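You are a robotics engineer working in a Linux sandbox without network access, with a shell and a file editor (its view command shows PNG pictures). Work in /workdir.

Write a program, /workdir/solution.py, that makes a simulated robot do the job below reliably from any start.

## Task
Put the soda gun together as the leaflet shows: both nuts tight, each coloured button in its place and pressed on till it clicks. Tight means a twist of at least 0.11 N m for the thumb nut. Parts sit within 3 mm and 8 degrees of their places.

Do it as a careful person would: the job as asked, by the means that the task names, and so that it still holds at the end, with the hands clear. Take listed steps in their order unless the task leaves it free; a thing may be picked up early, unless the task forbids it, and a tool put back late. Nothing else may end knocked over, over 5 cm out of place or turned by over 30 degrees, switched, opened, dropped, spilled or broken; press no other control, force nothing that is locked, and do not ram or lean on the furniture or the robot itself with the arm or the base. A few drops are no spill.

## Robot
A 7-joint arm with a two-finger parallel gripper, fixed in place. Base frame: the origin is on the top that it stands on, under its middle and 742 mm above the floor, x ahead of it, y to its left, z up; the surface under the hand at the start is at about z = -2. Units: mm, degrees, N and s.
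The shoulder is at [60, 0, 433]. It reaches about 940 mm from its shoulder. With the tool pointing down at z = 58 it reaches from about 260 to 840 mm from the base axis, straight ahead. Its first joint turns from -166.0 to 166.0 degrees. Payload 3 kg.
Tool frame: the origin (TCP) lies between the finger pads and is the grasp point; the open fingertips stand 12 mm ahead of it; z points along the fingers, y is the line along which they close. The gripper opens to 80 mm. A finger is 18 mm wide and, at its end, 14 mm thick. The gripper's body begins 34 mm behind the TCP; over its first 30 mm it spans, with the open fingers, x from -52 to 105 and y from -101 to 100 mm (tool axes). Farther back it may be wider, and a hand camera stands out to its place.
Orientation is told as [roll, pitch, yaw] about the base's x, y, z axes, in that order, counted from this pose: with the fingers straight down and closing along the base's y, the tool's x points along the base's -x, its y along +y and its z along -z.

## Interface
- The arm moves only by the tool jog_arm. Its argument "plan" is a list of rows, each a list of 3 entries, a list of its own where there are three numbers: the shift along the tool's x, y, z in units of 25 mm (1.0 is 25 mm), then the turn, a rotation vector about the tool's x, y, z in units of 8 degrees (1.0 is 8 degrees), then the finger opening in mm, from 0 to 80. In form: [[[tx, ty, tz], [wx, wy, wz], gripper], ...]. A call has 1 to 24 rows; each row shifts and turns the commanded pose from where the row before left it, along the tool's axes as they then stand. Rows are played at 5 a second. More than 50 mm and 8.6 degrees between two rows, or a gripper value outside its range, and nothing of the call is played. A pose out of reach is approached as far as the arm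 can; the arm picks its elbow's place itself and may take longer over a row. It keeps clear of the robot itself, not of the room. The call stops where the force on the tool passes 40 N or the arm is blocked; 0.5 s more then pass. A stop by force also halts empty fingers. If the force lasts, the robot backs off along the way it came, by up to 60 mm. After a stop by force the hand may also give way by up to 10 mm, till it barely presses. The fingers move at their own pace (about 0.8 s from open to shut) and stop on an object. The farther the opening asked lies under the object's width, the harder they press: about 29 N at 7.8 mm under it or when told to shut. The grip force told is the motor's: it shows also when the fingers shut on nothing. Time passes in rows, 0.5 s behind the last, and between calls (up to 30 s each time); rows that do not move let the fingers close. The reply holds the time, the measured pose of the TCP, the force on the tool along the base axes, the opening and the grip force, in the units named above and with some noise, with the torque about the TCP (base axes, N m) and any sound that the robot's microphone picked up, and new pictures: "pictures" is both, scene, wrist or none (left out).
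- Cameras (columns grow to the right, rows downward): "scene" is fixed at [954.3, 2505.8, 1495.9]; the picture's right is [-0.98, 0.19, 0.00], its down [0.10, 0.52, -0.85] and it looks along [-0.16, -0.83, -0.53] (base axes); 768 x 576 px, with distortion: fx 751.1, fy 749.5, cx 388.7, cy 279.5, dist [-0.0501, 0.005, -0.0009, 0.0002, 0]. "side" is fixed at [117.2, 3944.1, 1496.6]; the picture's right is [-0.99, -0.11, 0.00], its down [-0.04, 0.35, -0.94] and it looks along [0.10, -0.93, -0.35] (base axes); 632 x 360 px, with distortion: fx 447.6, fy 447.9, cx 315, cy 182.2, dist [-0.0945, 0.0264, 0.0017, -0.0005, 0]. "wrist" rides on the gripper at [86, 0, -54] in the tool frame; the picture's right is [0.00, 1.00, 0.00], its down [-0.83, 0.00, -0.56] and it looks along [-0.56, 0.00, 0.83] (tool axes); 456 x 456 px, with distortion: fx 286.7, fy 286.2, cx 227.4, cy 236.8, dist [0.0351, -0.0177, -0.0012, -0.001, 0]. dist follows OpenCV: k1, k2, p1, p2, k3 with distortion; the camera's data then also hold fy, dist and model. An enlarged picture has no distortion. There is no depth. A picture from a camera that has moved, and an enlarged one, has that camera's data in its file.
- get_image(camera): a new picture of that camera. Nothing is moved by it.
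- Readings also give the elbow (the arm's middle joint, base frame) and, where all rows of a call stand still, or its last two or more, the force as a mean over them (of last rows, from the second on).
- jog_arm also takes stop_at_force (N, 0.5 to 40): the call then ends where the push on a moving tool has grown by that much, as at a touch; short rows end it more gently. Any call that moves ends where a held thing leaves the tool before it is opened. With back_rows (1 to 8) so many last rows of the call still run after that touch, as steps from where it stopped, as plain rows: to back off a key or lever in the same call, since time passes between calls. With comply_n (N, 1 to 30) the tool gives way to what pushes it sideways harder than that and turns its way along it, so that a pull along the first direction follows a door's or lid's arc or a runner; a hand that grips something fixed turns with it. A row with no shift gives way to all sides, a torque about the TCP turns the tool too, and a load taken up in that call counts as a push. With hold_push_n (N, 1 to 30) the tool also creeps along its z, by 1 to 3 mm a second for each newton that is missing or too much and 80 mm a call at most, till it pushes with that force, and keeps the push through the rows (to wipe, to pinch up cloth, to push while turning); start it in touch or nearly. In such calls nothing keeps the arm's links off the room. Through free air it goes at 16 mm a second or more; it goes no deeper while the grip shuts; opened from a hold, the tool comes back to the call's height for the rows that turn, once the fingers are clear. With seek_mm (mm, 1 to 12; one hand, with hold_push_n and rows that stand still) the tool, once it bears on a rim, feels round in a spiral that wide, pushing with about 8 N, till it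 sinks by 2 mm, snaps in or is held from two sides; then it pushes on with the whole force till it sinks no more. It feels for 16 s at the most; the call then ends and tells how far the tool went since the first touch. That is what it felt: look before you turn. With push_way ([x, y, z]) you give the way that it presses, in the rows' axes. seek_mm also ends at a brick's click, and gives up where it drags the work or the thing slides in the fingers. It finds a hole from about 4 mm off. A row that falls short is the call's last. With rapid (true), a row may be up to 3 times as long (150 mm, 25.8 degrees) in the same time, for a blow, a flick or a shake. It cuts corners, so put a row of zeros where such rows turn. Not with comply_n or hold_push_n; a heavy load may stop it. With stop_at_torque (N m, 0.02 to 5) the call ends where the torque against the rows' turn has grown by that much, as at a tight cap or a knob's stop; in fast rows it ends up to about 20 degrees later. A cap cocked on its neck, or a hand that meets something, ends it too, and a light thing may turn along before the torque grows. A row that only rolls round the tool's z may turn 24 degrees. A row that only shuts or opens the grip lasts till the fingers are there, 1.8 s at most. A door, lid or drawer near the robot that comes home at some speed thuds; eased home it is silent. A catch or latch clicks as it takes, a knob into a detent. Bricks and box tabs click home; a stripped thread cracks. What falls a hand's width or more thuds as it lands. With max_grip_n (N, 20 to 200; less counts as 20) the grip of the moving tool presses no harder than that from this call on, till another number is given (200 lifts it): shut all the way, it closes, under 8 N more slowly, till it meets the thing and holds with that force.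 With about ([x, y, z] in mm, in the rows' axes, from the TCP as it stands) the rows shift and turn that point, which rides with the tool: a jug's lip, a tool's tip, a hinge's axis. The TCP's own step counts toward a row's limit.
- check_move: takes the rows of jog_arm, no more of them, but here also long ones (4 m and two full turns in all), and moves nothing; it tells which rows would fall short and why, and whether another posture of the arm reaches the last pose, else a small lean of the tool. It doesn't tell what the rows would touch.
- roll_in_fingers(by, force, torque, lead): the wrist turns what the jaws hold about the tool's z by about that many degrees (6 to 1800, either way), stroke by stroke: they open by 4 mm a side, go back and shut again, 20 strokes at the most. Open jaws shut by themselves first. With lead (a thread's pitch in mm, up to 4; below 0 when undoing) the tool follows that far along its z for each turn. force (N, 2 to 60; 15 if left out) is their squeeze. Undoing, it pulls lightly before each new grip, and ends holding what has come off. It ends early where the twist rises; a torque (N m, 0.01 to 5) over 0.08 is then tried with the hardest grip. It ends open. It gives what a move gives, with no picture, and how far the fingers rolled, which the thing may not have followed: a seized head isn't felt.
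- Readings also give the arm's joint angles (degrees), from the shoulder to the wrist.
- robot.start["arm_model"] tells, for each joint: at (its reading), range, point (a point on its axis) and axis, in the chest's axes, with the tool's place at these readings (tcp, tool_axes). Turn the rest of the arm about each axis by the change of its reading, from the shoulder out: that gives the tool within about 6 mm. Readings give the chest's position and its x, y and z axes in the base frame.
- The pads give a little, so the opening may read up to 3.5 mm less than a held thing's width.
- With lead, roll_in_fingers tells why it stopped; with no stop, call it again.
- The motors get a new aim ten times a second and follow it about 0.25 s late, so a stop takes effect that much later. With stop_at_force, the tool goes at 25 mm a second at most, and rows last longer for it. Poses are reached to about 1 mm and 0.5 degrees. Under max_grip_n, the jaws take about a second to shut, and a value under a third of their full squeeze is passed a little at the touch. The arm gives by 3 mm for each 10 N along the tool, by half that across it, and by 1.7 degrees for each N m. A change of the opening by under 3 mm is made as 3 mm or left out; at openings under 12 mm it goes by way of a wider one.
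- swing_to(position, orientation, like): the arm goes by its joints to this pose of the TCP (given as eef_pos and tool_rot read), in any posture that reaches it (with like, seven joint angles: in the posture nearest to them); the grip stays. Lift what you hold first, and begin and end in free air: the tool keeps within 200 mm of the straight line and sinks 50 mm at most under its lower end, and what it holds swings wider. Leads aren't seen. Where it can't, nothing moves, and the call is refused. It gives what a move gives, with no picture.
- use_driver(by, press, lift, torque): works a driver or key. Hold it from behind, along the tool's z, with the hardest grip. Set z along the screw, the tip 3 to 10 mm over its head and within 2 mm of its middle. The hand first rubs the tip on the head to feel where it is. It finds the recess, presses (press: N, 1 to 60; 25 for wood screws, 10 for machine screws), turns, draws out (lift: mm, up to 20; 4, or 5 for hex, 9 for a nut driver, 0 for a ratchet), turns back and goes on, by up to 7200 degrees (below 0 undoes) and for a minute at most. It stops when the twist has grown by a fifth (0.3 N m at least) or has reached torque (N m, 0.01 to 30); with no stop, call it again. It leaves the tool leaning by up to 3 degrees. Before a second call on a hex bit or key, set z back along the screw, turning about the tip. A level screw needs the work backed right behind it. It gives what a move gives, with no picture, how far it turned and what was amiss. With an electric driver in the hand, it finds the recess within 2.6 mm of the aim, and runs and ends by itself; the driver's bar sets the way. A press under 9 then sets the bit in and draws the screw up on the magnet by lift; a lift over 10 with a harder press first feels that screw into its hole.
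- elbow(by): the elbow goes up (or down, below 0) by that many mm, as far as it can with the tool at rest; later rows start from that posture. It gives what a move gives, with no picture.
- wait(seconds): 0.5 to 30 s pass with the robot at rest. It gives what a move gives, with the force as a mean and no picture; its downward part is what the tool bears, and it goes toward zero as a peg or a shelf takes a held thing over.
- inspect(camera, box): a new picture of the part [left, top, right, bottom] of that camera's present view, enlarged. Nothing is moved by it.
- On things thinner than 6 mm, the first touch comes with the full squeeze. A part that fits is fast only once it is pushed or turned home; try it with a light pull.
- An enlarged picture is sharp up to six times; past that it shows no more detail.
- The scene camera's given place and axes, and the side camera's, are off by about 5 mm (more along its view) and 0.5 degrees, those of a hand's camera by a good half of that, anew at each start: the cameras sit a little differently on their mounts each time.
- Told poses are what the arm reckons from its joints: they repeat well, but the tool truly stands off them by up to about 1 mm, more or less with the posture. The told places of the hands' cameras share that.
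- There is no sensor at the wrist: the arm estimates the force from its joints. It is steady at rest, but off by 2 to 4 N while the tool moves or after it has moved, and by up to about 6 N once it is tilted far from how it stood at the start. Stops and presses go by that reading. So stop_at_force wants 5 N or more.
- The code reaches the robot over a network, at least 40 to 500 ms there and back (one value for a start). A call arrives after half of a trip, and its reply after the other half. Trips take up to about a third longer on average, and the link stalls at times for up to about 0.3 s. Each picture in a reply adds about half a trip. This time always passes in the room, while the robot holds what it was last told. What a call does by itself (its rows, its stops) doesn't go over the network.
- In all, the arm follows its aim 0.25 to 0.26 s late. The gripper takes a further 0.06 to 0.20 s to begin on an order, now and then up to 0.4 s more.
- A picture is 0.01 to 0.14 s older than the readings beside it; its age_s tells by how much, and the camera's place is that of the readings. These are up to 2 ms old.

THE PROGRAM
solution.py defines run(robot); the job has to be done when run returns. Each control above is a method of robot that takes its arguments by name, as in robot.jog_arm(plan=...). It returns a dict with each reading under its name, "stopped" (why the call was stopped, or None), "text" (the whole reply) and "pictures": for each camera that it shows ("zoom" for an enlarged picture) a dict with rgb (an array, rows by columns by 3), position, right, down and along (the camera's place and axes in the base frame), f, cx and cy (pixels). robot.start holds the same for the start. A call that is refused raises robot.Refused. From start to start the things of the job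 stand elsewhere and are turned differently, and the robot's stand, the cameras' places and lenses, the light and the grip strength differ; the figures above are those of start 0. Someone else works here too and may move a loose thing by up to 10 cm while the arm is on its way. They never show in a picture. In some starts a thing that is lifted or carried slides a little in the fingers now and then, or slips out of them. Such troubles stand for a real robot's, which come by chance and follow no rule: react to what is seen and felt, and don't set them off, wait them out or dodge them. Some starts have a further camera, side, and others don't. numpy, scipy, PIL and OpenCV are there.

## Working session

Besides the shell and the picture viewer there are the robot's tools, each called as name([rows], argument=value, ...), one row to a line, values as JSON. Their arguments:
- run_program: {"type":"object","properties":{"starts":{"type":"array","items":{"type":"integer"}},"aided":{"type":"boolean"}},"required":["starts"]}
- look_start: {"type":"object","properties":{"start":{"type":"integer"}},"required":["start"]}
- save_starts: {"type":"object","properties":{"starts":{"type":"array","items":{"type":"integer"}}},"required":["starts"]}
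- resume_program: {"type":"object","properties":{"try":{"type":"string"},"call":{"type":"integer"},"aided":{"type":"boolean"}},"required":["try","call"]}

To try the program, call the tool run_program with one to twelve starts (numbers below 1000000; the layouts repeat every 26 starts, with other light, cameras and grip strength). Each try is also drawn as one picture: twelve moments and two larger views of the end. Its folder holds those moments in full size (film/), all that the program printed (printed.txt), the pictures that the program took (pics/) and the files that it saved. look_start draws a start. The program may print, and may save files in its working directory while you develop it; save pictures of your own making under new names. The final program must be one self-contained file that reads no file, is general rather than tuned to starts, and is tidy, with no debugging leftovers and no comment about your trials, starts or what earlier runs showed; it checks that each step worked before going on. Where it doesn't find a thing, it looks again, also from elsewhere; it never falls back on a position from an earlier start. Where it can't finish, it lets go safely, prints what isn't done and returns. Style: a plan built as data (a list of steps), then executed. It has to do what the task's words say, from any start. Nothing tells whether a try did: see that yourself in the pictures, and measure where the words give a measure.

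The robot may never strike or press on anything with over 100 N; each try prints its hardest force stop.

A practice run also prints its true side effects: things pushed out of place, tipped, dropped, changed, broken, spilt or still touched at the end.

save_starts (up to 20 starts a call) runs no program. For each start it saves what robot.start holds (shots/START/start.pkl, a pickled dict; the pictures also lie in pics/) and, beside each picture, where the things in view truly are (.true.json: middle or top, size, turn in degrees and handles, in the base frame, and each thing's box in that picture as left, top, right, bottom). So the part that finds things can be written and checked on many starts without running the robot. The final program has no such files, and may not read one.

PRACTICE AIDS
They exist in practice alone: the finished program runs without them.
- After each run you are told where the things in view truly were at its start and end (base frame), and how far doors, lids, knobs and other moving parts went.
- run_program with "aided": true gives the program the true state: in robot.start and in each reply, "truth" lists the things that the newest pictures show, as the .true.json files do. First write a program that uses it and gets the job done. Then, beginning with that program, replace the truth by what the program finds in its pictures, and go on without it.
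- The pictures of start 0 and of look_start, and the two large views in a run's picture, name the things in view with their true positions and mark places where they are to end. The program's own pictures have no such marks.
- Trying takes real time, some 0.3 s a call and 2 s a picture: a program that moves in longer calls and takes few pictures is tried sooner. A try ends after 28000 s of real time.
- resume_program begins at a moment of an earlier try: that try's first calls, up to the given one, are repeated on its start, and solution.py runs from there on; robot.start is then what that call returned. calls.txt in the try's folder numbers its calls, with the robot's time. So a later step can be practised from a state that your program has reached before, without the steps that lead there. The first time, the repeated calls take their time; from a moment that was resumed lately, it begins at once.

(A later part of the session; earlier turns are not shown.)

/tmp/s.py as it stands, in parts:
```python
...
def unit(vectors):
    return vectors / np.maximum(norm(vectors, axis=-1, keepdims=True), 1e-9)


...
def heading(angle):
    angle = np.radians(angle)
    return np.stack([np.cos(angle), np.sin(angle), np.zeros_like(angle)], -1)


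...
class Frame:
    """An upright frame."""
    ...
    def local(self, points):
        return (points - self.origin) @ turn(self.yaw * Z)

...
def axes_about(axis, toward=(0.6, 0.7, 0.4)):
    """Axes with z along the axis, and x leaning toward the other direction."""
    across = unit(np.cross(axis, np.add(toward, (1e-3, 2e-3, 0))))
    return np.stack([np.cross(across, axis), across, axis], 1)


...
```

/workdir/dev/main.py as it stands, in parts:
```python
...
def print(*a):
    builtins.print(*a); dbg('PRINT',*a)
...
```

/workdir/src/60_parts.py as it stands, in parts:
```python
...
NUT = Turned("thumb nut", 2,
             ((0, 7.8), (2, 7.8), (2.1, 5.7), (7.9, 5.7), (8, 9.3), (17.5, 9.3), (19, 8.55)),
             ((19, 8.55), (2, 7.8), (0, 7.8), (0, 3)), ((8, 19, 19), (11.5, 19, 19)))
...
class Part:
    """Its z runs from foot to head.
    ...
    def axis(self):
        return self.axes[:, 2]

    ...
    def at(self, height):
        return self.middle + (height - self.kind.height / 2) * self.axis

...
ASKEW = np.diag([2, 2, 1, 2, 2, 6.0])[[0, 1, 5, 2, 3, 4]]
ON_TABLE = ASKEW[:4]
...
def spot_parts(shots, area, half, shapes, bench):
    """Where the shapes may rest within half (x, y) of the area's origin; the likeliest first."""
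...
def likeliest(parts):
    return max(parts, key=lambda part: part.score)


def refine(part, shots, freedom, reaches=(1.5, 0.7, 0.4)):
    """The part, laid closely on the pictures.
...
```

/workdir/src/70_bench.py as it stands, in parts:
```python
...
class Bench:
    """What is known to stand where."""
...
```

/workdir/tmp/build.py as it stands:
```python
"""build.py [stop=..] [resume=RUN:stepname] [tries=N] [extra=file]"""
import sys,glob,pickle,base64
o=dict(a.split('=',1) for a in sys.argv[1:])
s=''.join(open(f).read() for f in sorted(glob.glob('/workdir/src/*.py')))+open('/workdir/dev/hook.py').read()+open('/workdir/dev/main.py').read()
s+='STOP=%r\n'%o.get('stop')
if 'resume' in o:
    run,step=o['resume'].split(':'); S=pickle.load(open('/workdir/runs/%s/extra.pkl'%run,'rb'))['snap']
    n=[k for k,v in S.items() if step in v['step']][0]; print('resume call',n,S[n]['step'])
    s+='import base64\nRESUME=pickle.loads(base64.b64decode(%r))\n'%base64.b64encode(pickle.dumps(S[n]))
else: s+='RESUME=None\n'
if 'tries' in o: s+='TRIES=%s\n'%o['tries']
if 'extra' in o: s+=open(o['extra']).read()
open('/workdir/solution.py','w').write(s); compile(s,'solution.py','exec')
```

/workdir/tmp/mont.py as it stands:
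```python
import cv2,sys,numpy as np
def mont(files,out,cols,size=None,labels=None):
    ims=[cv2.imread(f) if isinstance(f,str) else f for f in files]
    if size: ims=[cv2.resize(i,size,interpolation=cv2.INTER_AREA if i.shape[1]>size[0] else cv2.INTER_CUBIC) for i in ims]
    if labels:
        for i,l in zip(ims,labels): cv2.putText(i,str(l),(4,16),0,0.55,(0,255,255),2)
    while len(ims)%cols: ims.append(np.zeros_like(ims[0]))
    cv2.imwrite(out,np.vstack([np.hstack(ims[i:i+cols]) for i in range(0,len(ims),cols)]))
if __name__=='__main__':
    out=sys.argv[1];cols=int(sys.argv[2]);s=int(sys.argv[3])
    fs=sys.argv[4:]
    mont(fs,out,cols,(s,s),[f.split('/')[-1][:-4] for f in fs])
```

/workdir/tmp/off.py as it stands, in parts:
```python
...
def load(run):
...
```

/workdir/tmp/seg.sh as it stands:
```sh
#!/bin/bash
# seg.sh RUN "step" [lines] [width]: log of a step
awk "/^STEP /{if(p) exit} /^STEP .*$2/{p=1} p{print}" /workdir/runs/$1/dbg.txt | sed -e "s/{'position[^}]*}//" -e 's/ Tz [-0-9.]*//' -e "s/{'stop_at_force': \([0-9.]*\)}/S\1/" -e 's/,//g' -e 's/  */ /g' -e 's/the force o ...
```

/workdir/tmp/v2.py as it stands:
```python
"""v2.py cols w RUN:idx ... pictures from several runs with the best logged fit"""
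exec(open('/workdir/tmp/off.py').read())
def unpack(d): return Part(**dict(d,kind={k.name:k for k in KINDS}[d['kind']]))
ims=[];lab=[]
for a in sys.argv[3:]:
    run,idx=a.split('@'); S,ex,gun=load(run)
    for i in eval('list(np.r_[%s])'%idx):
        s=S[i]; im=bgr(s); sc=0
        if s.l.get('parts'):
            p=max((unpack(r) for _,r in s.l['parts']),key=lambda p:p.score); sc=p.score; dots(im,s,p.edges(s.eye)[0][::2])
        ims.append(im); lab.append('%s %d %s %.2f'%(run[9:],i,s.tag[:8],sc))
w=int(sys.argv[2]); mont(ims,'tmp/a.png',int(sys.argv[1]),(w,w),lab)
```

```bash
cd /workdir && python3 tmp/build.py
```

```text
(no output)
```

run_program(starts=[315,324,325,326,327,328,329,330,331,332,333,335], aided=true)

```text
start 315: the program ran to its end; ended at 1578 s after 783 calls; force stops 0; side effects: none; picture: runs/034_start315/film.png
truly, at the start (base frame, mm): valve middle [399.0, 287.0, 17.0], turned 96.0 degrees; valve middle [413.0, 327.0, 17.0], turned -105.0 degrees; valve middle [294.0, 206.0, 20.0], turned -53.0 degrees; valve middle [82.0, 344.0, 17.0], turned 131.0 degrees; button plate middle [212.0, 304.0, 17.0], turned 5.0 degrees; thumb nut middle [560.0, 84.0, 9.0], turned -109.0 degrees; thumb nut middle [335.0, 312.0, 9.0], turned -146.0 degrees; yellow button middle [574.0, 342.0, 6.0], turned -79.0 degrees; orange button middle [729.0, 310.0, 6.0], turned -121.0 degrees; green button middle [479.0, 310.0, 6.0], turned -85.0 degrees; leaflet middle [365.0, 507.0, 139.0], turned 2.0 degrees; plate rest middle [212.0, 304.0, 6.0], turned 5.0 degrees; soaking tub middle [-110.0, 563.0, 42.0], turned -8.0 degrees
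truly, at the end (base frame, mm): button plate middle [361.0, 168.0, 72.0], turned -1.0 degrees; thumb nut middle [417.0, 167.0, 85.0], turned -93.0 degrees; thumb nut middle [305.0, 169.0, 85.0], turned -169.0 degrees; red button middle [334.0, 155.0, 86.0], turned -162.0 degrees; yellow button middle [334.0, 181.0, 86.0], turned -95.0 degrees; white button middle [361.0, 155.0, 86.0], turned 14.0 degrees; orange button middle [361.0, 181.0, 86.0], turned -27.0 degrees; green button middle [388.0, 155.0, 86.0], turned -12.0 degrees; blue button middle [389.0, 181.0, 86.0], turned -100.0 degrees; plate rest middle [212.0, 304.0, 6.0], turned 5.0 degrees; valve stand middle [131.0, 163.0, 6.0], turned -1.0 degrees; leaflet middle [365.0, 507.0, 139.0], turned 2.0 degrees
The soda gun is put together.

start 324: the program ran to its end; ended at 1456 s after 718 calls; force stops 0; side effects: none; picture: runs/034_start324/film.png
truly, at the start (base frame, mm): 
truly, at the end (base frame, mm): valve middle [149.0, -485.0, 60.0], turned 31.0 degrees; valve middle [186.0, -486.0, 60.0], turned -162.0 degrees; valve middle [205.0, -506.0, 60.0], turned 150.0 degrees; valve middle [187.0, -524.0, 60.0], turned 122.0 degrees; valve middle [168.0, -504.0, 60.0], turned -122.0 degrees; valve middle [167.0, -467.0, 60.0], turned 126.0 degrees; button plate middle [177.0, -495.0, 63.0], turned 135.0 degrees; thumb nut middle [217.0, -535.0, 76.0], turned 91.0 degrees; thumb nut middle [137.0, -456.0, 76.0], turned -15.0 degrees; red button middle [205.0, -506.0, 77.0], turned 152.0 degrees; yellow button middle [187.0, -524.0, 77.0], turned 121.0 degrees; white button middle [186.0, -486.0, 77.0], turned 163.0 degrees; orange button middle [168.0, -504.0, 77.0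], turned -64.0 degrees; green button middle [167.0, -467.0, 77.0], turned -23.0 degrees; blue button middle [149.0, -485.0, 77.0], turned -5.0 degrees; plate rest middle [195.0, -710.0, -3.0], turned 157.0 degrees
The soda gun is put together.

start 325: the program ran to its end; ended at 1685 s after 919 calls; force stops 0; side effects: none; picture: runs/034_start325/film.png
truly, at the start (base frame, mm): valve middle [846.0, 149.0, 16.0], turned -2.0 degrees; valve middle [800.0, 183.0, 16.0], turned 130.0 degrees; valve middle [860.0, 204.0, 16.0], turned -124.0 degrees; valve middle [540.0, 373.0, 16.0], turned -158.0 degrees; valve middle [747.0, 44.0, 16.0], turned -110.0 degrees; valve middle [643.0, 217.0, 16.0], turned 163.0 degrees; button plate middle [681.0, 121.0, 14.0], turned 164.0 degrees; thumb nut middle [576.0, 176.0, 8.0], turned 9.0 degrees; white button middle [417.0, 191.0, 5.0], turned 150.0 degrees; leaflet middle [482.0, -78.0, 121.0], turned 172.0 degrees; plate rest middle [681.0, 121.0, 5.0], turned 164.0 degrees; valve stand middle [812.0, 284.0, 5.0], turned -180.0 degrees
truly, at the end (base frame, mm): button plate middle [583.0, 274.0, 71.0], turned -180.0 degrees; thumb nut middle [526.0, 273.0, 84.0], turned -60.0 degrees; thumb nut middle [638.0, 273.0, 84.0], turned -165.0 degrees; red button middle [609.0, 287.0, 85.0], turned -31.0 degrees; yellow button middle [609.0, 261.0, 85.0], turned 67.0 degrees; white button middle [582.0, 286.0, 85.0], turned -25.0 degrees; orange button middle [582.0, 260.0, 85.0], turned -98.0 degrees; green button middle [555.0, 286.0, 85.0], turned 56.0 degrees; blue button middle [555.0, 260.0, 85.0], turned 0.0 degrees; plate rest middle [681.0, 121.0, 5.0], turned 164.0 degrees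; leaflet middle [482.0, -78.0, 121.0], turned 172.0 degrees; valve stand middle [812.0, 284.0, 5.0], turned -180.0 degrees
put on the red button: the held thing left the tool; the commanded pose is now the measured one
put on the red button: no clear way was found
put on the red button: no clear way was found
put on the red button: no clear way was found
put on the red button: no clear way was found
put on the green button: the held thing left the tool; the commanded pose is now the measured one
The soda gun is put together.

start 326: the program ran to its end; ended at 1385 s after 719 calls; force stops 0; side effects: none; picture: runs/034_start326/film.png
truly, at the start (base frame, mm): valve middle [779.0, 364.0, 18.0], turned 72.0 degrees; valve middle [597.0, 94.0, 18.0], turned -122.0 degrees; valve middle [570.0, 392.0, 18.0], turned -114.0 degrees; valve middle [365.0, 122.0, 18.0], turned 130.0 degrees; valve middle [617.0, 403.0, 18.0], turned 133.0 degrees; valve middle [662.0, 118.0, 18.0], turned 2.0 degrees; button plate middle [543.0, 166.0, 16.0], turned 174.0 degrees; thumb nut middle [432.0, 395.0, 9.0], turned 99.0 degrees; thumb nut middle [189.0, 460.0, 9.0], turned 102.0 degrees; red button middle [316.0, 404.0, 6.0], turned -166.0 degrees; white button middle [420.0, 76.0, 6.0], turned -10.0 degrees; orange button middle [116.0, 394.0, 6.0], turned 102.0 degrees
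truly, at the end (base frame, mm): valve middle [452.0, 259.0, 70.0], turned 65.0 degrees; valve middle [423.0, 283.0, 70.0], turned -32.0 degrees; valve middle [450.0, 285.0, 70.0], turned -163.0 degrees; valve middle [396.0, 281.0, 70.0], turned 99.0 degrees; valve middle [398.0, 255.0, 70.0], turned 141.0 degrees; valve middle [425.0, 257.0, 70.0], turned 27.0 degrees; button plate middle [424.0, 270.0, 73.0], turned -176.0 degrees; thumb nut middle [368.0, 266.0, 85.0], turned 52.0 degrees; thumb nut middle [480.0, 274.0, 85.0], turned 102.0 degrees; red button middle [450.0, 285.0, 86.0], turned -173.0 degrees; yellow button middle [452.0, 259.0, 86.0], turned 104.0 degrees; white button middle [423.0, 283.0, 86.0], turned 99.0 degrees; orange button middle [425.0, 257.0, 86.0], turned 82.0 degrees; green button middle [396.0, 281.0, 86.0], turned 158.0 degrees; blue button middle [398.0, 255.0, 86.0], turned 1.0 degrees; plate rest middle [543.0, 166.0, 6.0], turned 174.0 degrees
The soda gun is put together.

start 327: the program ran to its end; ended at 1642 s after 879 calls; force stops 0; side effects: none; picture: runs/034_start327/film.png
truly, at the start (base frame, mm): 
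truly, at the end (base frame, mm): valve middle [544.0, 235.0, 60.0], turned 95.0 degrees; valve middle [526.0, 253.0, 60.0], turned 174.0 degrees; valve middle [525.0, 216.0, 60.0], turned 110.0 degrees; valve middle [507.0, 234.0, 60.0], turned 158.0 degrees; valve middle [488.0, 215.0, 60.0], turned -57.0 degrees; button plate middle [516.0, 225.0, 63.0], turned -135.0 degrees; thumb nut middle [477.0, 185.0, 76.0], turned -172.0 degrees; thumb nut middle [555.0, 265.0, 76.0], turned 91.0 degrees; red button middle [526.0, 253.0, 77.0], turned 177.0 degrees; yellow button middle [544.0, 235.0, 77.0], turned -137.0 degrees; white button middle [507.0, 234.0, 77.0], turned 54.0 degrees; orange button middle [525.0, 216.0, 77.0], turned 4.0 degrees; green button middle [488.0, 215.0, 77.0], turned 22.0 degrees; blue button middle [507.0, 196.0, 77.0], turned -120.0 degrees; leaflet middle [788.0, 25.0, 126.0], turned -129.0 degrees; plate rest middle [694.0, 239.0, -3.0], turned -130.0 degrees
put on thumb nut 2: the thumb nut is no longer where it was
The soda gun is put together.

start 328: the program ran to its end; ended at 3142 s after 1843 calls; force stops 0; side effects: none; picture: runs/034_start328/film.png
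truly, at the start (base frame, mm): valve middle [442.0, 250.0, 20.0], turned -2.0 degrees; valve middle [533.0, 330.0, 17.0], turned -42.0 degrees; valve middle [775.0, 351.0, 17.0], turned -83.0 degrees; valve middle [453.0, 366.0, 17.0], turned 139.0 degrees; valve middle [502.0, 525.0, 17.0], turned -11.0 degrees; valve middle [599.0, 135.0, 17.0], turned 37.0 degrees; button plate middle [676.0, 230.0, 15.0], turned -110.0 degrees; thumb nut middle [472.0, 67.0, 8.0], turned -132.0 degrees; thumb nut middle [522.0, 138.0, 8.0], turned 75.0 degrees; red button middle [584.0, 13.0, 5.0], turned -40.0 degrees; yellow button middle [259.0, 174.0, 5.0], turned -46.0 degrees; white button middle [382.0, -91.0, 5.0], turned -131.0 degrees; orange button middle [454.0, -2.0, 5.0], turned 144.0 degrees; green button middle [333.0, 287.0, 5.0], turned -73.0 degrees; blue button middle [560.0, 62.0, 5.0], turned 163.0 degrees; leaflet middle [748.0, -11.0, 139.0], turned -128.0 degrees
truly, at the end (base frame, mm): valve middle [451.0, 204.0, 69.0], turned -137.0 degrees; valve middle [434.0, 184.0, 69.0], turned -55.0 degrees; valve middle [471.0, 187.0, 69.0], turned -48.0 degrees; valve middle [453.0, 167.0, 69.0], turned 131.0 degrees; valve middle [488.0, 207.0, 69.0], turned -15.0 degrees; valve middle [469.0, 225.0, 69.0], turned -30.0 degrees; button plate middle [461.0, 195.0, 72.0], turned -130.0 degrees; thumb nut middle [497.0, 238.0, 84.0], turned 164.0 degrees; thumb nut middle [537.0, 115.0, 8.0], turned -134.0 degrees; red button middle [584.0, 13.0, 5.0], turned -40.0 degrees; yellow button middle [259.0, 174.0, 5.0], turned -46.0 degrees; white button middle [382.0, -91.0, 5.0], turned -131.0 degrees; orange button middle [454.0, -2.0, 5.0], turned 144.0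 degrees; green button middle [333.0, 287.0, 5.0], turned -73.0 degrees; blue button middle [560.0, 62.0, 5.0], turned 163.0 degrees; valve stand middle [616.0, 365.0, 6.0], turned -128.0 degrees
put on the button plate: the held thing left the tool; the commanded pose is now the measured one
put on the button plate: the button plate had to be drawn clear first
put on the button plate: the button plate had to be drawn clear first
put on the button plate: the button plate had to be drawn clear first
put on the button plate: the button plate needs a better grip
put on thumb nut 2: the thumb nut is no longer where it was
put on thumb nut 2: the thumb nut was not found
put on thumb nut 2: the thumb nut was not found
put on thumb nut 2: the thumb nut was not found
put on thumb nut 2: the thumb nut was not found
put on thumb nut 2: the thumb nut was not found
put on thumb nut 2: the thumb nut was not found
put on thumb nut 2: the thumb nut was not found
put on thumb nut 2: the thumb nut was not found
Not done: put on thumb nut 2; run down thumb nut 2; tighten thumb nut 2; put on the yellow button; press the yellow button home; put on the orange button; press the orange button home; put on the blue button; press the blue button home; put on the red button; press the red button home; put on the white button; press the white button home; put on the green button; press the green button home; take the hand away

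start 329: the program ran to its end; ended at 1510 s after 791 calls; force stops 0; side effects: none; picture: runs/034_start329/film.png
truly, at the start (base frame, mm): valve middle [536.0, 552.0, 9.0], turned 21.0 degrees; valve middle [601.0, 206.0, 9.0], turned 143.0 degrees; valve middle [418.0, 238.0, 12.0], turned 0.0 degrees; valve middle [613.0, 152.0, 9.0], turned 6.0 degrees; valve middle [376.0, 401.0, 9.0], turned -50.0 degrees; valve middle [505.0, 221.0, 12.0], turned -89.0 degrees; button plate middle [733.0, 320.0, 8.0], turned -146.0 degrees; thumb nut middle [466.0, 418.0, 1.0], turned 146.0 degrees; thumb nut middle [407.0, 82.0, 1.0], turned -45.0 degrees; red button middle [384.0, -8.0, -2.0], turned -26.0 degrees; yellow button middle [469.0, 117.0, -2.0], turned 64.0 degrees; white button middle [523.0, 4.0, -2.0], turned -174.0 degrees; blue button middle [437.0, 356.0, -2.0], turned 47.0 degrees; leaflet middle [755.0, -2.0, 126.0], turned -134.0 degrees; plate rest middle [733.0, 320.0, -2.0], turned -146.0 degrees; valve stand middle [670.0, 480.0, -2.0], turned -130.0 degrees
truly, at the end (base frame, mm): valve middle [558.0, 309.0, 61.0], turned -25.0 degrees; valve middle [538.0, 326.0, 61.0], turned -157.0 degrees; valve middle [521.0, 305.0, 61.0], turned 49.0 degrees; valve middle [524.0, 268.0, 61.0], turned -2.0 degrees; valve middle [541.0, 288.0, 61.0], turned -84.0 degrees; button plate middle [531.0, 297.0, 64.0], turned -130.0 degrees; thumb nut middle [566.0, 340.0, 77.0], turned 128.0 degrees; thumb nut middle [495.0, 254.0, 77.0], turned -55.0 degrees; red button middle [538.0, 326.0, 78.0], turned -28.0 degrees; yellow button middle [558.0, 309.0, 78.0], turned -35.0 degrees; white button middle [521.0, 305.0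, 78.0], turned -68.0 degrees; orange button middle [541.0, 288.0, 78.0], turned -61.0 degrees; green button middle [504.0, 284.0, 78.0], turned 5.0 degrees; blue button middle [524.0, 268.0, 78.0], turned 72.0 degrees; leaflet middle [755.0, -2.0, 126.0], turned -134.0 degrees; plate rest middle [733.0, 320.0, -2.0], turned -146.0 degrees
put on the yellow button: the button had to be drawn clear first
The soda gun is put together.

start 330: the program ran to its end; ended at 1528 s after 772 calls; force stops 0; side effects: none; picture: runs/034_start330/film.png
truly, at the start (base frame, mm): 
truly, at the end (base frame, mm): valve middle [495.0, 159.0, 67.0], turned 137.0 degrees; valve middle [513.0, 179.0, 67.0], turned 31.0 degrees; valve middle [476.0, 176.0, 67.0], turned -11.0 degrees; valve middle [494.0, 196.0, 67.0], turned -152.0 degrees; valve middle [458.0, 156.0, 67.0], turned 121.0 degrees; button plate middle [486.0, 167.0, 70.0], turned -131.0 degrees; thumb nut middle [449.0, 125.0, 82.0], turned -49.0 degrees; thumb nut middle [522.0, 210.0, 82.0], turned 141.0 degrees; red button middle [494.0, 196.0, 83.0], turned -101.0 degrees; yellow button middle [513.0, 179.0, 83.0], turned -37.0 degrees; white button middle [476.0, 176.0, 83.0], turned -153.0 degrees; orange button middle [495.0, 159.0, 83.0], turned 34.0 degrees; green button middle [458.0, 156.0, 83.0], turned -154.0 degrees; blue button middle [478.0, 139.0, 83.0], turned 141.0 degrees; plate rest middle [642.0, 102.0, 3.0], turned -122.0 degrees; leaflet middle [760.0, -55.0, 122.0], turned -121.0 degrees
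put on the green button: no clear way was found
The soda gun is put together.

start 331: the program ran to its end; ended at 1458 s after 758 calls; force stops 0; side effects: none; picture: runs/034_start331/film.png
truly, at the start (base frame, mm): valve middle [191.0, 698.0, 11.0], turned -54.0 degrees; valve middle [182.0, 462.0, 14.0], turned 31.0 degrees; valve middle [405.0, 380.0, 11.0], turned 121.0 degrees; valve middle [387.0, 449.0, 11.0], turned -90.0 degrees; valve middle [296.0, 504.0, 14.0], turned -46.0 degrees; valve middle [349.0, 490.0, 11.0], turned 155.0 degrees; button plate middle [389.0, 615.0, 10.0], turned -65.0 degrees; thumb nut middle [438.0, 324.0, 2.0], turned -160.0 degrees; red button middle [272.0, 106.0, -1.0], turned 157.0 degrees; yellow button middle [165.0, 263.0, -1.0], turned 151.0 degrees; white button middle [199.0, 154.0, -1.0], turned -170.0 degrees; orange button middle [349.0, 87.0, -1.0], turned 127.0 degrees; green button middle [433.0, 159.0, -1.0], turned 81.0 degrees; leaflet middle [624.0, 515.0, 131.0], turned -96.0 degrees; plate rest middle [389.0, 615.0, 0.0], turned -65.0 degrees
truly, at the end (base frame, mm): valve middle [248.0, 500.0, 63.0], turned -1.0 degrees; valve middle [274.0, 498.0, 63.0], turned 81.0 degrees; button plate middle [258.0, 473.0, 66.0], turned -96.0 degrees; thumb nut middle [264.0, 528.0, 78.0], turned -142.0 degrees; thumb nut middle [253.0, 417.0, 78.0], turned -115.0 degrees; red button middle [248.0, 500.0, 79.0], turned -179.0 degrees; yellow button middle [274.0, 498.0, 79.0], turned -89.0 degrees; white button middle [245.0, 473.0, 79.0], turned -81.0 degrees; orange button middle [271.0, 471.0, 79.0], turned 121.0 degrees; green button middle [243.0, 447.0, 79.0], turned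 -158.0 degrees; blue button middle [269.0, 444.0, 79.0], turned 88.0 degrees; plate rest middle [389.0, 615.0, 0.0], turned -65.0 degrees; leaflet middle [624.0, 515.0, 131.0], turned -96.0 degrees; valve stand middle [270.0, 702.0, 0.0], turned -96.0 degrees
put on the button plate: stopped in row 6: the held thing left the tool; the commanded pose is now the measured one
put on the orange button: stopped in row 5: the held thing left the tool; the commanded pose is now the measured one
The soda gun is put together.

start 332: the program ran to its end; ended at 1586 s after 743 calls; force stops 0; side effects: none; picture: runs/034_start332/film.png
truly, at the start (base frame, mm): valve middle [166.0, 692.0, 10.0], turned 70.0 degrees; valve middle [433.0, 663.0, 10.0], turned 98.0 degrees; valve middle [447.0, 714.0, 10.0], turned -48.0 degrees; valve middle [165.0, 389.0, 10.0], turned -174.0 degrees; valve middle [198.0, 670.0, 10.0], turned -180.0 degrees; valve middle [403.0, 704.0, 10.0], turned -71.0 degrees; button plate middle [454.0, 529.0, 9.0], turned -65.0 degrees; thumb nut middle [141.0, 437.0, 1.0], turned -81.0 degrees; thumb nut middle [307.0, 195.0, 1.0], turned -2.0 degrees; red button middle [329.0, 133.0, -2.0], turned -76.0 degrees; yellow button middle [186.0, 246.0, -2.0], turned 70.0 degrees; white button middle [418.0, 424.0, -2.0], turned 38.0 degrees; orange button middle [227.0, 244.0, -2.0], turned 63.0 degrees; green button middle [470.0, 286.0, -2.0], turned 160.0 degrees; blue button middle [377.0, 358.0, -2.0], turned -70.0 degrees; plate rest middle [454.0, 529.0, -1.0], turned -65.0 degrees
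truly, at the end (base frame, mm): 
The soda gun is put together.

start 333: the program ran to its end; ended at 1836 s after 819 calls; force stops 0; side effects: none; picture: runs/034_start333/film.png
truly, at the start (base frame, mm): valve middle [865.0, 77.0, 10.0], turned -86.0 degrees; valve middle [564.0, 347.0, 10.0], turned 63.0 degrees; valve middle [723.0, 166.0, 10.0], turned 168.0 degrees; valve middle [567.0, 313.0, -2.0], turned -174.0 degrees; valve middle [623.0, 43.0, 10.0], turned 144.0 degrees; valve middle [672.0, 346.0, 10.0], turned 41.0 degrees; button plate middle [727.0, 81.0, 9.0], turned 156.0 degrees; thumb nut middle [402.0, 335.0, 2.0], turned 132.0 degrees; thumb nut middle [481.0, 396.0, 2.0], turned 34.0 degrees; red button middle [523.0, 121.0, -1.0], turned 97.0 degrees; yellow button middle [342.0, 153.0, -1.0], turned -13.0 degrees; white button middle [568.0, 55.0, -1.0], turned 5.0 degrees; orange button middle [482.0, 317.0, -1.0], turned -71.0 degrees; green button middle [336.0, 102.0, -1.0], turned 62.0 degrees; blue button middle [487.0, 45.0, -1.0], turned 159.0 degrees
truly, at the end (base frame, mm): 
put in valve 3: stopped in row 6: the held thing left the tool; the commanded pose is now the measured one
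put in valve 5: the valve is no longer where it was
put in valve 5: the valve is no longer where it was
The soda gun is put together.

start 335: the program ran to its end; ended at 1582 s after 749 calls; force stops 0; side effects: none; picture: runs/034_start335/film.png
truly, at the start (base frame, mm): valve middle [782.0, 441.0, 10.0], turned -25.0 degrees; valve middle [528.0, 490.0, 10.0], turned 121.0 degrees; valve middle [488.0, 383.0, 13.0], turned -2.0 degrees; valve middle [506.0, 535.0, 10.0], turned -98.0 degrees; valve middle [613.0, 350.0, -2.0], turned 40.0 degrees; valve middle [433.0, 450.0, 10.0], turned -121.0 degrees; button plate middle [710.0, 368.0, 9.0], turned -103.0 degrees; thumb nut middle [509.0, 231.0, 1.0], turned -114.0 degrees; thumb nut middle [647.0, 225.0, 1.0], turned -50.0 degrees; yellow button middle [606.0, 267.0, -2.0], turned 102.0 degrees; white button middle [404.0, 70.0, -2.0], turned -160.0 degrees; orange button middle [643.0, 161.0, -2.0], turned -21.0 degrees; plate rest middle [710.0, 368.0, -1.0], turned -103.0 degrees; valve stand middle [642.0, 517.0, -1.0], turned -130.0 degrees; leaflet middle [793.0, 128.0, 129.0], turned -128.0 degrees
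truly, at the end (base frame, mm): button plate middle [502.0, 334.0, 65.0], turned -130.0 degrees; thumb nut middle [466.0, 291.0, 77.0], turned -77.0 degrees; thumb nut middle [538.0, 377.0, 77.0], turned -24.0 degrees; red button middle [510.0, 363.0, 79.0], turned 75.0 degrees; yellow button middle [530.0, 347.0, 79.0], turned 96.0 degrees; white button middle [493.0, 342.0, 79.0], turned 125.0 degrees; orange button middle [513.0, 326.0, 79.0], turned 24.0 degrees; green button middle [475.0, 322.0, 79.0], turned 100.0 degrees; blue button middle [496.0, 305.0, 79.0], turned 114.0 degrees; plate rest middle [710.0, 368.0, -1.0], turned -103.0 degrees; leaflet middle [793.0, 128.0, 129.0], turned -128.0 degrees; valve stand middle [642.0, 517.0, -1.0], turned -130.0 degrees
The soda gun is put together.
```

```bash
cd /workdir && bash tmp/seg.sh 034_start328 "on thumb nut 2" 2000 330 | grep -vE "^ #" | head -50; grep -E "^< examine.*s0" runs/034_start328/dbg.txt | cut -c1-110
```

```text
STEP put on thumb nut 2 call 568 real 1676
> pick thumb nut+1 [ -4.1 -84. -60.1] s0.63
> look_again thumb nut+1 [ -4.1 -84. -60.1] s0.63
PRINT put on thumb nut 2: the thumb nut is no longer where it was
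> recover
> examine thumb nut+1 [ -4.1 -84. -60. ] s1.00
< examine NOTHING
> sweep 
< sweep thumb nut+1 [ -13.3 -113.8 -59.9] s0.33
> examine thumb nut+1 [ -13.3 -113.8 -59.9] s0.33
< examine NOTHING
> sweep 
< sweep thumb nut+1 [ -13.4 -109.4 -61.7] s0.32 | thumb nut+1 [ -13. -113.5 -61.9] s0.31 | thumb nut+0 [205.4 -64.6 -61.1] s0.31 | thumb nut+1 [ -6.9 -114.3 -62.4] s0.30 | thumb nut+1 [ -7.1 -114.4 -62.9] s0.30 | thumb nut+0 [229.1 -61.3 -60.3] s0.28 | thumb nut+0 [269. -59.2 -60.1] s0.27 | thumb nut+0 [259.5 -59.9 -60.5] s0.25 
> examine thumb nut+1 [ -13.4 -109.4 -61.7] s0.32
< examine NOTHING
> examine thumb nut+0 [205.4 -64.6 -61.1] s0.31
< examine NOTHING
> examine thumb nut+0 [229.1 -61.3 -60.3] s0.28
< examine NOTHING
> examine thumb nut+0 [269. -59.2 -60.1] s0.27
< examine NOTHING
> examine thumb nut+0 [-121. 90.8 -59.4] s0.25
< examine NOTHING
> sweep 
< sweep thumb nut+0 [-180.3 -28.4 -61.4] s0.24 | thumb nut+0 [-180.4 -34.5 -60.9] s0.23 | thumb nut+0 [-45.5 65.4 -59.6] s0.22 | thumb nut+0 [-161.1 -33.5 -58.4] s0.22 | thumb nut+0 [-161. -34. -60.5] s0.22 | thumb nut+0 [-163.2 15. -61. ] s0.20 | thumb nut+0 [-161.1 -38. -61.6] s0.20
> examine thumb nut+0 [-180.3 -28.4 -61.4] s0.24
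< examine NOTHING
> sweep 
< sweep 
PRINT put on thumb nut 2: the thumb nut was not found
> recover
> sweep 
< sweep thumb nut+0 [ -12.3 -109. -61.5] s0.37 | thumb nut+0 [-238.8 140.2 -60.8] s0.35 | thumb nut+1 [ -10.1 -113.7 -62.4] s0.34 | thumb nut+1 [ -11.3 -115.8 -61.6] s0.30 | thumb nut+0 [ -10.7 -109.5 -61.1] s0.28 | thumb nut+0 [ 85. 5.2 -60.8] s0.26 | thumb nut+1 [-155.7 -6.3 -62.9] s0.25 | thumb nut+0 [ 79.4 5. -61. ] s0.23 | 
> examine thumb nut+0 [ -12.3 -109. -61.5] s0.37
< examine NOTHING
> examine thumb nut+0 [-238.8 140.2 -60.8] s0.35
< examine NOTHING
> examine thumb nut+0 [ 85. 5.2 -60.8] s0.26
< examine NOTHING
> sweep 
< sweep thumb nut+0 [-94.5 2.5 -57.9] s0.27 | thumb nut+0 [ 74.4 -34.5 -58.3] s0.21
> examine thumb nut+0 [-94.5 2.5 -57.9] s0.27
< examine NOTHING
> sweep 
< sweep 
PRINT put on thumb nut 2: the thumb nut was not found
> recover
> sweep 
< sweep thumb nut+1 [ -13.4 -113.8 -60.8] s0.34 | thumb nut+0 [ -12.1 -108.9 -61.5] s0.31 | thumb nut+0 [-36.5 68.3 -57.9] s0.29 | thumb nut+1 [ -12. -116. -61.8] s0.28 | thumb nut+0 [ 85.9 -5.6 -56.9] s0.27 | thumb nut+0 [ 84.1 -5.8 -57.6] s0.26 | thumb nut+0 [-208.8 -106.9 -60.1] s0.24 | thumb nut+0 [-135.3 91. -60.7] s0.24 | 
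> examine thumb nut+1 [ -13.4 -113.8 -60.8] s0.34
< examine button+1 [-148.3  139.1  -63.7] s0.71 [186. 168.  46.]
< examine button plate+1 [ 165.8 -140.4  -53.1] s0.74 [191. 193. 203.]
< examine button+1 [ -37.3 -162.2  -62.9] s0.69 [ 59.  97. 192.]
< examine button+1 [-268.9 -127.6  -63.1] s0.70 [223. 219. 217.]
< examine button+1 [-14.1 156.7 -63.4] s0.64 [ 90. 164. 102.]
< examine thumb nut+1 [ -4.1 -84.  -60.1] s0.63 [225. 211. 187.]
< examine button+1 [-154.7 -123.9  -63. ] s0.72 [221. 125.  50.]
< examine thumb nut+1 [-90.7 -92.9 -60.1] s0.64 [157. 183. 211.]
< examine valve+1 [ 322.3 -137.   -50.9] s0.53 [127. 125. 129.]
< examine button+1 [ -58.2 -212.6  -63.3] s0.63 [201.  61.  52.]
< examine valve+1 [123.8 117.5 -51.4] s0.50 [124. 125. 126.]
< examine valve+1 [275.9 183.8 -51.3] s0.51 [128. 126. 126.]
< examine valve+1 [148.9  32.6 -51.5] s0.55 [125. 125. 128.]
< examine valve+1 [  44.  -144.3  -51.4] s0.51 [124. 121. 117.]
< examine valve+1 [ 28.6  49.7 -48.2] s0.53 [109. 107. 108.]
< examine button plate+1 [ 64.3 -59.7 -64.2] s0.79 [205. 194. 187.]
< examine button plate+1 [ 69.6 -64.8 -64.7] s0.74 [203. 208. 218.]
< examine button plate+1 [ 69.6 -64.8 -64.8] s0.81 [213. 199. 185.]
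< examine button plate+1 [ 81.3 -61.5 -64.6] s0.79 [200. 205. 216.]
< examine button plate+1 [120.1 239.8 -66.7] s0.86 [216. 205. 193.]
```

```bash
cd /workdir && bash tmp/seg.sh 034_start328 "on thumb nut 2" 2000 330 | grep -E "pic .*(look_again|examine)|^> examine" | head -14; I=$(bash tmp/seg.sh 034_start328 "on thumb nut 2" 2000 330 | grep -E "pic .*(look_again|examine)" | head -8 | awk '{print $3}' | paste -sd,); python3 tmp/v2.py 4 380 034_start328@$I; bash tmp/seg.sh 034_start328 "button plate" 200 150 | grep -vE "swing_to|check every|pic " | head -70
```

```text
 #574 pic 109 look_again
> examine thumb nut+1 [ -4.1 -84. -60. ] s1.00
 #578 pic 110 examine
 #581 pic 111 examine
> examine thumb nut+1 [ -13.3 -113.8 -59.9] s0.33
 #590 pic 114 examine
 #593 pic 115 examine
> examine thumb nut+1 [ -13.4 -109.4 -61.7] s0.32
 #676 pic 140 examine
 #679 pic 141 examine
> examine thumb nut+0 [205.4 -64.6 -61.1] s0.31
 #682 pic 142 examine
 #685 pic 143 examine
> examine thumb nut+0 [229.1 -61.3 -60.3] s0.28
STEP put on the button plate call 371 real 1239
> pick button plate+1 [ 165.8 -140.4 -53.1] s0.74
 #372 577.6 jog2 g80 [434.4 182.5 138.2] [-0.2 -0.4 -175.6] F [-2.0 -0.3 0.4] w 79.8 0.1 q [25 18 0 151 1 11 -159]
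> look_again button plate+1 [ 165.8 -140.4 -53.1] s0.74
< look_again button plate+1 [ 166. -140.3 -53.1] s0.84
 #377 584.6 jog2 g70 [676.1 229.0 81.6] [0.2 0.1 70.2] F [-2.7 0.2 0.5] w 69.9 0.1 q [19 50 0 97 -1 32 -49]
 #378 587.5 jog2 g70 S12 [676.6 229.3 29.6] [0.2 0.1 70.2] F [-3.1 0.9 -1.2] w 69.9 0.1 q [19 57 0 93 -1 29 -49]
 #379 588.9 jog3 g70 S12 [676.5 229.1 27.0] [-0.1 -0.3 69.6] F [-2.7 0.7 -0.7] w 69.9 0.1 q [19 58 0 93 -1 28 -48]
 #380 590.4 jog2 g0 [676.8 229.2 27.1] [-0.1 -0.4 69.6] F [-2.5 1.8 1.7] w 51.7 26.9 q [19 58 0 93 -1 28 -48]
 #381 592.3 jog6 g0 [676.0 229.1 81.1] [0.2 0.0 70.2] F [-3.8 1.4 -0.4] w 51.7 27.3 q [19 50 1 97 -1 32 -48]
< pick held [-0.3 0. 10.6] lean -0
PRINT put on the button plate: the held thing left the tool; the commanded pose is now the measured one
> recover
 #383 595.5 jog2 g0 [541.4 215.7 122.1] [-0.4 -0.4 56.0] F [-3.8 1.4 -0.1] w 0.0 21.2 q [23 30 0 129 -1 18 -31]
> examine button plate+1 [ 67.7 -47.1 -60. ] s1.00
 #384 597.5 jog2 g80 [541.4 215.7 122.0] [-0.4 -0.4 56.0] F [-3.8 1.4 -0.3] w 80.1 0.0 q [23 30 0 129 -1 18 -31]
< examine button plate+1 [ 64.3 -59.7 -64.2] s0.79 [205. 194. 187.]
> pick button plate+1 [ 64.3 -59.7 -64.2] s0.79
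> drag button plate+1 [ 64.3 -59.7 -64.2] s0.79 
 #391 613.7 jog2 g0 [582.8 192.5 152.0] [-0.2 0.1 150.1] F [-3.3 0.4 1.8] w 0.0 21.0 q [21 29 -1 124 1 25 -131]
 #394 627.0 jog2 g0 S12 [548.9 205.3 29.4] [-0.2 -0.1 -44.9] F [-2.7 -0.8 -1.0] w 0.0 21.0 q [23 45 0 122 1 12 66]
 #395 631.5 jog24 g0 S5 [548.9 205.6 20.7] [-0.2 0.0 -45.2] F [-2.5 0.0 -0.6] w 0.0 21.1 q [23 46 0 121 2 11 66] stopped in row 19: FORCE; the command
 #396 635.3 jog15 g0 S20 [593.5 209.6 18.7] [0.3 -0.2 -45.2] F [-2.4 0.9 -0.3] w 0.0 21.1 q [22 50 0 113 2 16 65]
 #397 637.3 jog6 g0 [592.4 209.3 75.9] [0.3 -0.2 -45.2] F [-2.2 0.8 -0.7] w 0.0 20.9 q [22 41 -1 117 2 20 65]
PRINT put on the button plate: the button plate had to be drawn clear first
> recover
 #398 638.5 jog2 g0 [592.8 209.3 76.0] [0.3 -0.2 -45.2] F [-2.1 0.9 -0.8] w 0.0 21.4 q [22 41 -1 117 2 20 65]
> examine button plate+1 [ 80.2 -74.9 -60. ] s1.00
 #399 640.4 jog2 g80 [592.8 209.3 75.9] [0.3 -0.2 -45.2] F [-2.1 0.8 -0.6] w 80.1 0.1 q [22 41 -1 117 2 20 65]
< examine button plate+1 [ 69.6 -64.8 -64.7] s0.74 [203. 208. 218.]
> pick button plate+1 [ 69.6 -64.8 -64.7] s0.74
> drag button plate+1 [ 69.6 -64.8 -64.7] s0.74 
 #406 658.4 jog2 g0 [583.2 161.6 152.1] [0.2 0.0 105.1] F [-0.8 -0.9 -0.3] w 0.0 21.2 q [18 28 0 126 0 25 -88]
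> drag button plate+1 [ 69.6 -64.8 -64.7] s0.74 
 #407 666.9 jog2 g80 [583.1 161.6 152.0] [0.2 0.0 105.1] F [-0.9 -0.9 -0.4] w 80.1 0.0 q [18 28 0 126 0 25 -88]
 #410 672.5 jog2 g80 S12 [549.0 158.6 30.9] [0.2 -0.1 164.9] F [-2.8 0.5 5.3] w 80.1 0.1 q [19 44 0 125 2 10 -148]
 #411 674.3 jog24 g80 S5 [549.1 158.6 30.8] [0.4 -0.2 164.9] F [-2.1 1.7 1.1] w 80.1 0.0 q [19 44 0 125 2 10 -148] stopped in row 5: FORCE; the comman
 #412 678.1 jog15 g80 S20 [593.1 162.5 29.2] [-0.4 -0.2 164.9] F [-2.7 1.2 -1.5] w 80.1 0.2 q [16 47 0 117 1 15 -149]
 #413 679.8 jog5 g80 [593.1 162.6 74.9] [-0.4 -0.2 164.9] F [-2.2 1.1 -1.9] w 80.1 0.1 q [16 40 0 120 0 18 -148]
PRINT put on the button plate: the button plate had to be drawn clear first
> recover
 #414 681.0 jog2 g80 [593.1 162.6 74.5] [-0.4 -0.2 164.9] F [-2.0 1.2 -2.0] w 80.1 0.1 q [16 40 0 120 0 18 -148]
> examine button plate+1 [ 85.2 -80.3 -60. ] s1.00
< examine button plate+1 [ 69.6 -64.8 -64.8] s0.81 [213. 199. 185.]
> pick button plate+1 [ 69.6 -64.8 -64.8] s0.81
> drag button plate+1 [ 69.6 -64.8 -64.8] s0.81 
 #421 697.4 jog2 g0 [565.8 161.1 152.1] [0.0 0.2 75.0] F [-2.2 -1.2 -0.2] w 0.0 21.0 q [17 26 0 130 -1 23 -56]
> drag button plate+1 [ 69.6 -64.8 -64.8] s0.81 
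 #422 705.9 jog2 g80 [565.8 161.1 152.0] [0.0 0.2 75.0] F [-2.1 -1.4 -0.1] w 80.1 0.1 q [17 26 0 130 -1 23 -56]
 #425 713.7 jog2 g80 S12 [593.0 235.3 28.8] [0.1 -0.2 -44.8] F [-3.5 0.8 0.5] w 80.1 0.0 q [25 49 -1 111 2 18 67]
 #426 718.2 jog24 g80 S5 [593.2 235.6 20.3] [0.0 -0.2 -44.8] F [-3.4 0.7 0.4] w 80.1 0.0 q [25 51 -1 110 2 17 67] stopped in row 19: FORCE; the comman
 #427 720.2 jog6 g80 S20 [600.0 249.4 20.1] [-0.3 0.3 -45.2] F [-2.8 -1.5 3.4] w 80.1 0.0 q [26 52 -1 107 3 20 67]
 #428 722.1 jog6 g80 [599.3 250.0 74.9] [0.0 0.3 -45.3] F [-1.8 0.3 -0.2] w 80.1 0.1 q [26 44 -1 112 3 23 67]
PRINT put on the button plate: the button plate had to be drawn clear first
> recover
 #429 723.3 jog2 g80 [599.3 250.0 74.5] [0.0 0.3 -45.3] F [-1.8 0.5 -0.2] w 80.1 0.0 q [26 44 -1 112 3 23 67]
> examine button plate+1 [ 77.3 -62.7 -60. ] s1.00
< examine button plate+1 [ 81.3 -61.5 -64.6] s0.79 [200. 205. 216.]
> pick button plate+1 [ 81.3 -61.5 -64.6] s0.79
> look_again button plate+1 [ 81.3 -61.5 -64.6] s0.79
< look_again button plate+1 [ 81.2 -61.3 -64.6] s0.77
 #440 744.5 jog2 g70 [594.4 287.5 70.8] [0.2 27.9 64.7] F [-0.9 2.5 0.6] w 69.9 0.1 q [31 55 0 86 -17 63 -21]
 #441 747.7 jog2 g70 S12 [586.0 269.9 18.2] [0.2 27.9 64.7] F [-1.8 1.2 -1.4] w 69.9 0.1 q [30 60 0 86 -18 58 -20]
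 #442 749.1 jog3 g70 S12 [585.5 268.1 15.8] [0.2 27.9 64.7] F [-2.2 1.5 -1.4] w 69.9 0.0 q [30 60 0 86 -18 57 -20]
 #443 750.6 jog2 g0 [585.1 268.0 15.8] [0.1 27.9 64.7] F [-2.6 2.1 -0.7] w 52.0 27.0 q [30 60 0 87 -18 57 -20]
 #444 752.6 jog6 g0 [593.7 287.9 70.7] [-0.3 28.0 64.5] F [-1.5 1.9 -1.6] w 52.0 27.1 q [31 55 0 86 -17 63 -21]
< pick held [45. 0. 36.1] lean 28
PRINT put on the button plate: the button plate needs a better grip
> recover
 #445 753.8 jog2 g0 [593.8 287.9 70.7] [-0.3 28.0 64.5] F [-1.5 2.0 -1.5] w 52.0 26.9 q [31 55 0 86 -17 63 -21]
```

View /workdir/tmp/a.png

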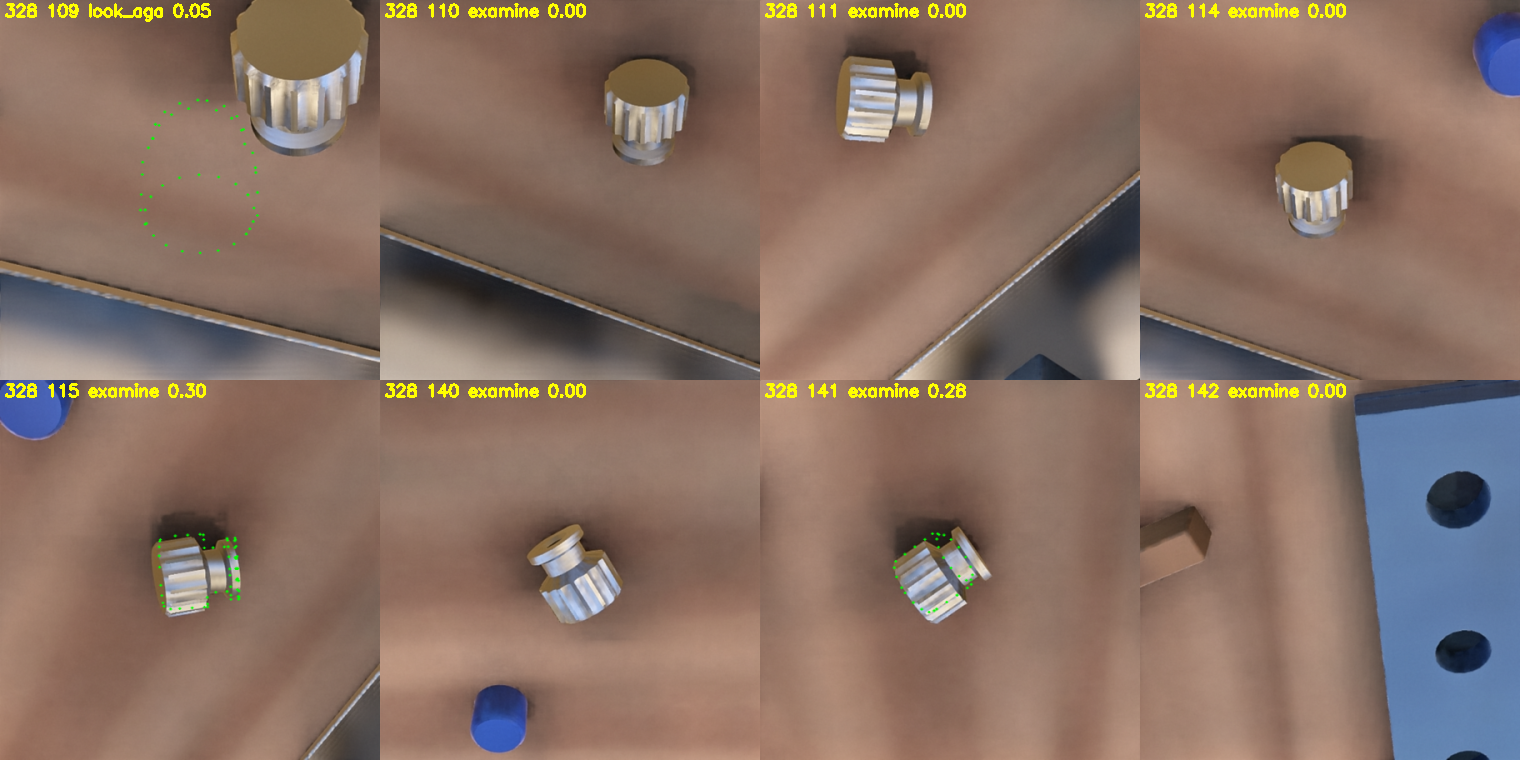

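```bash
cd /workdir && cat > tmp/n1.py <<'E'
exec(open('/workdir/tmp/off.py').read())
S,ex,gun=load('034_start328'); b=Bench(gun)
area=Frame(gun.at([-12,-110,-70]),0)
for idx in ((114,115),(140,141),(110,111)):
    shots=[S[i] for i in idx]
    for lean in (0,8,12,16,20):
        shapes=[Part(NUT,9.5*Z,axes_about(unit(heading(float(a))+np.tan(np.radians(lean))*Z))) for a in range(0,360,20)]
        g=spot_parts(shots,area,(20,20),shapes,b)[:4]
        if not g: continue
        p=likeliest([refine(x,shots,ON_TABLE,(2,1)) for x in g]); q=refine(p,shots,ASKEW*[[1],[1],[1],[1],[3],[3]])
        print(idx,lean,'%.2f %.2f'%(g[0].score,p.score),gun.local(p.middle),'free %.2f lean %.1f'%(q.score,np.degrees(np.arcsin(q.axis[2]))),gun.local(q.middle))
E
python3 tmp/n1.py; grep -hE "^< examine thumb nut\+0" runs/0[23]*/dbg.txt | cut -c1-70 | head -20
```

```text
(114, 115) 0 0.22 0.29 [ -12.02 -110.61  -60.94] free 0.28 lean 4.1 [ -12.32 -111.15  -60.48]
(114, 115) 8 0.25 0.29 [ -11.8  -110.41  -61.08] free 0.45 lean 14.5 [ -11.79 -110.45  -60.68]
(114, 115) 12 0.28 0.39 [ -11.85 -110.43  -60.83] free 0.45 lean 14.6 [ -11.77 -110.45  -60.7 ]
(114, 115) 16 0.33 0.38 [ -11.71 -110.57  -60.91] free 0.45 lean 14.4 [ -11.8  -110.48  -60.71]
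(114, 115) 20 0.32 0.31 [ -11.57 -110.86  -61.67] free 0.44 lean 14.5 [ -11.81 -110.48  -60.69]
(140, 141) 8 0.22 0.23 [ -11.68 -110.51  -60.73] free 0.41 lean 14.6 [ -11.78 -110.51  -61.35]
(140, 141) 12 0.21 0.33 [ -11.89 -110.32  -61.27] free 0.43 lean 14.9 [ -11.71 -110.54  -61.5 ]
(140, 141) 16 0.23 0.42 [ -11.8  -110.53  -61.18] free 0.41 lean 14.6 [ -11.86 -110.54  -61.33]
(140, 141) 20 0.24 0.31 [ -11.67 -110.89  -61.  ] free 0.40 lean 14.4 [ -11.85 -110.51  -61.38]
(110, 111) 0 0.19 0.28 [ -12.42 -110.24  -62.21] free 0.34 lean 10.6 [ -12.25 -109.9   -62.75]
(110, 111) 8 0.23 0.32 [ -11.81 -110.4   -61.43] free 0.47 lean 14.3 [ -11.87 -110.24  -61.57]
(110, 111) 12 0.25 0.43 [ -11.9  -110.21  -61.47] free 0.46 lean 14.2 [ -11.83 -110.22  -61.61]
(110, 111) 16 0.30 0.42 [ -11.75 -110.31  -61.61] free 0.46 lean 14.4 [ -11.83 -110.23  -61.57]
(110, 111) 20 0.29 0.31 [ -11.72 -110.44  -61.29] free 0.46 lean 14.3 [ -11.82 -110.22  -61.57]
< examine thumb nut+0 [-126.6  238.9  -60.4] s0.37 [156. 139. 155.]
< examine thumb nut+0 [-38.3 191.9 -61.5] s0.43 [122. 119. 132.]
< examine thumb nut+0 [-38.1 193.8 -61.3] s0.45 [120. 115. 117.]
< examine thumb nut+0 [-230.1 -199.8  -61.5] s0.40 [114. 107. 122.]
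```

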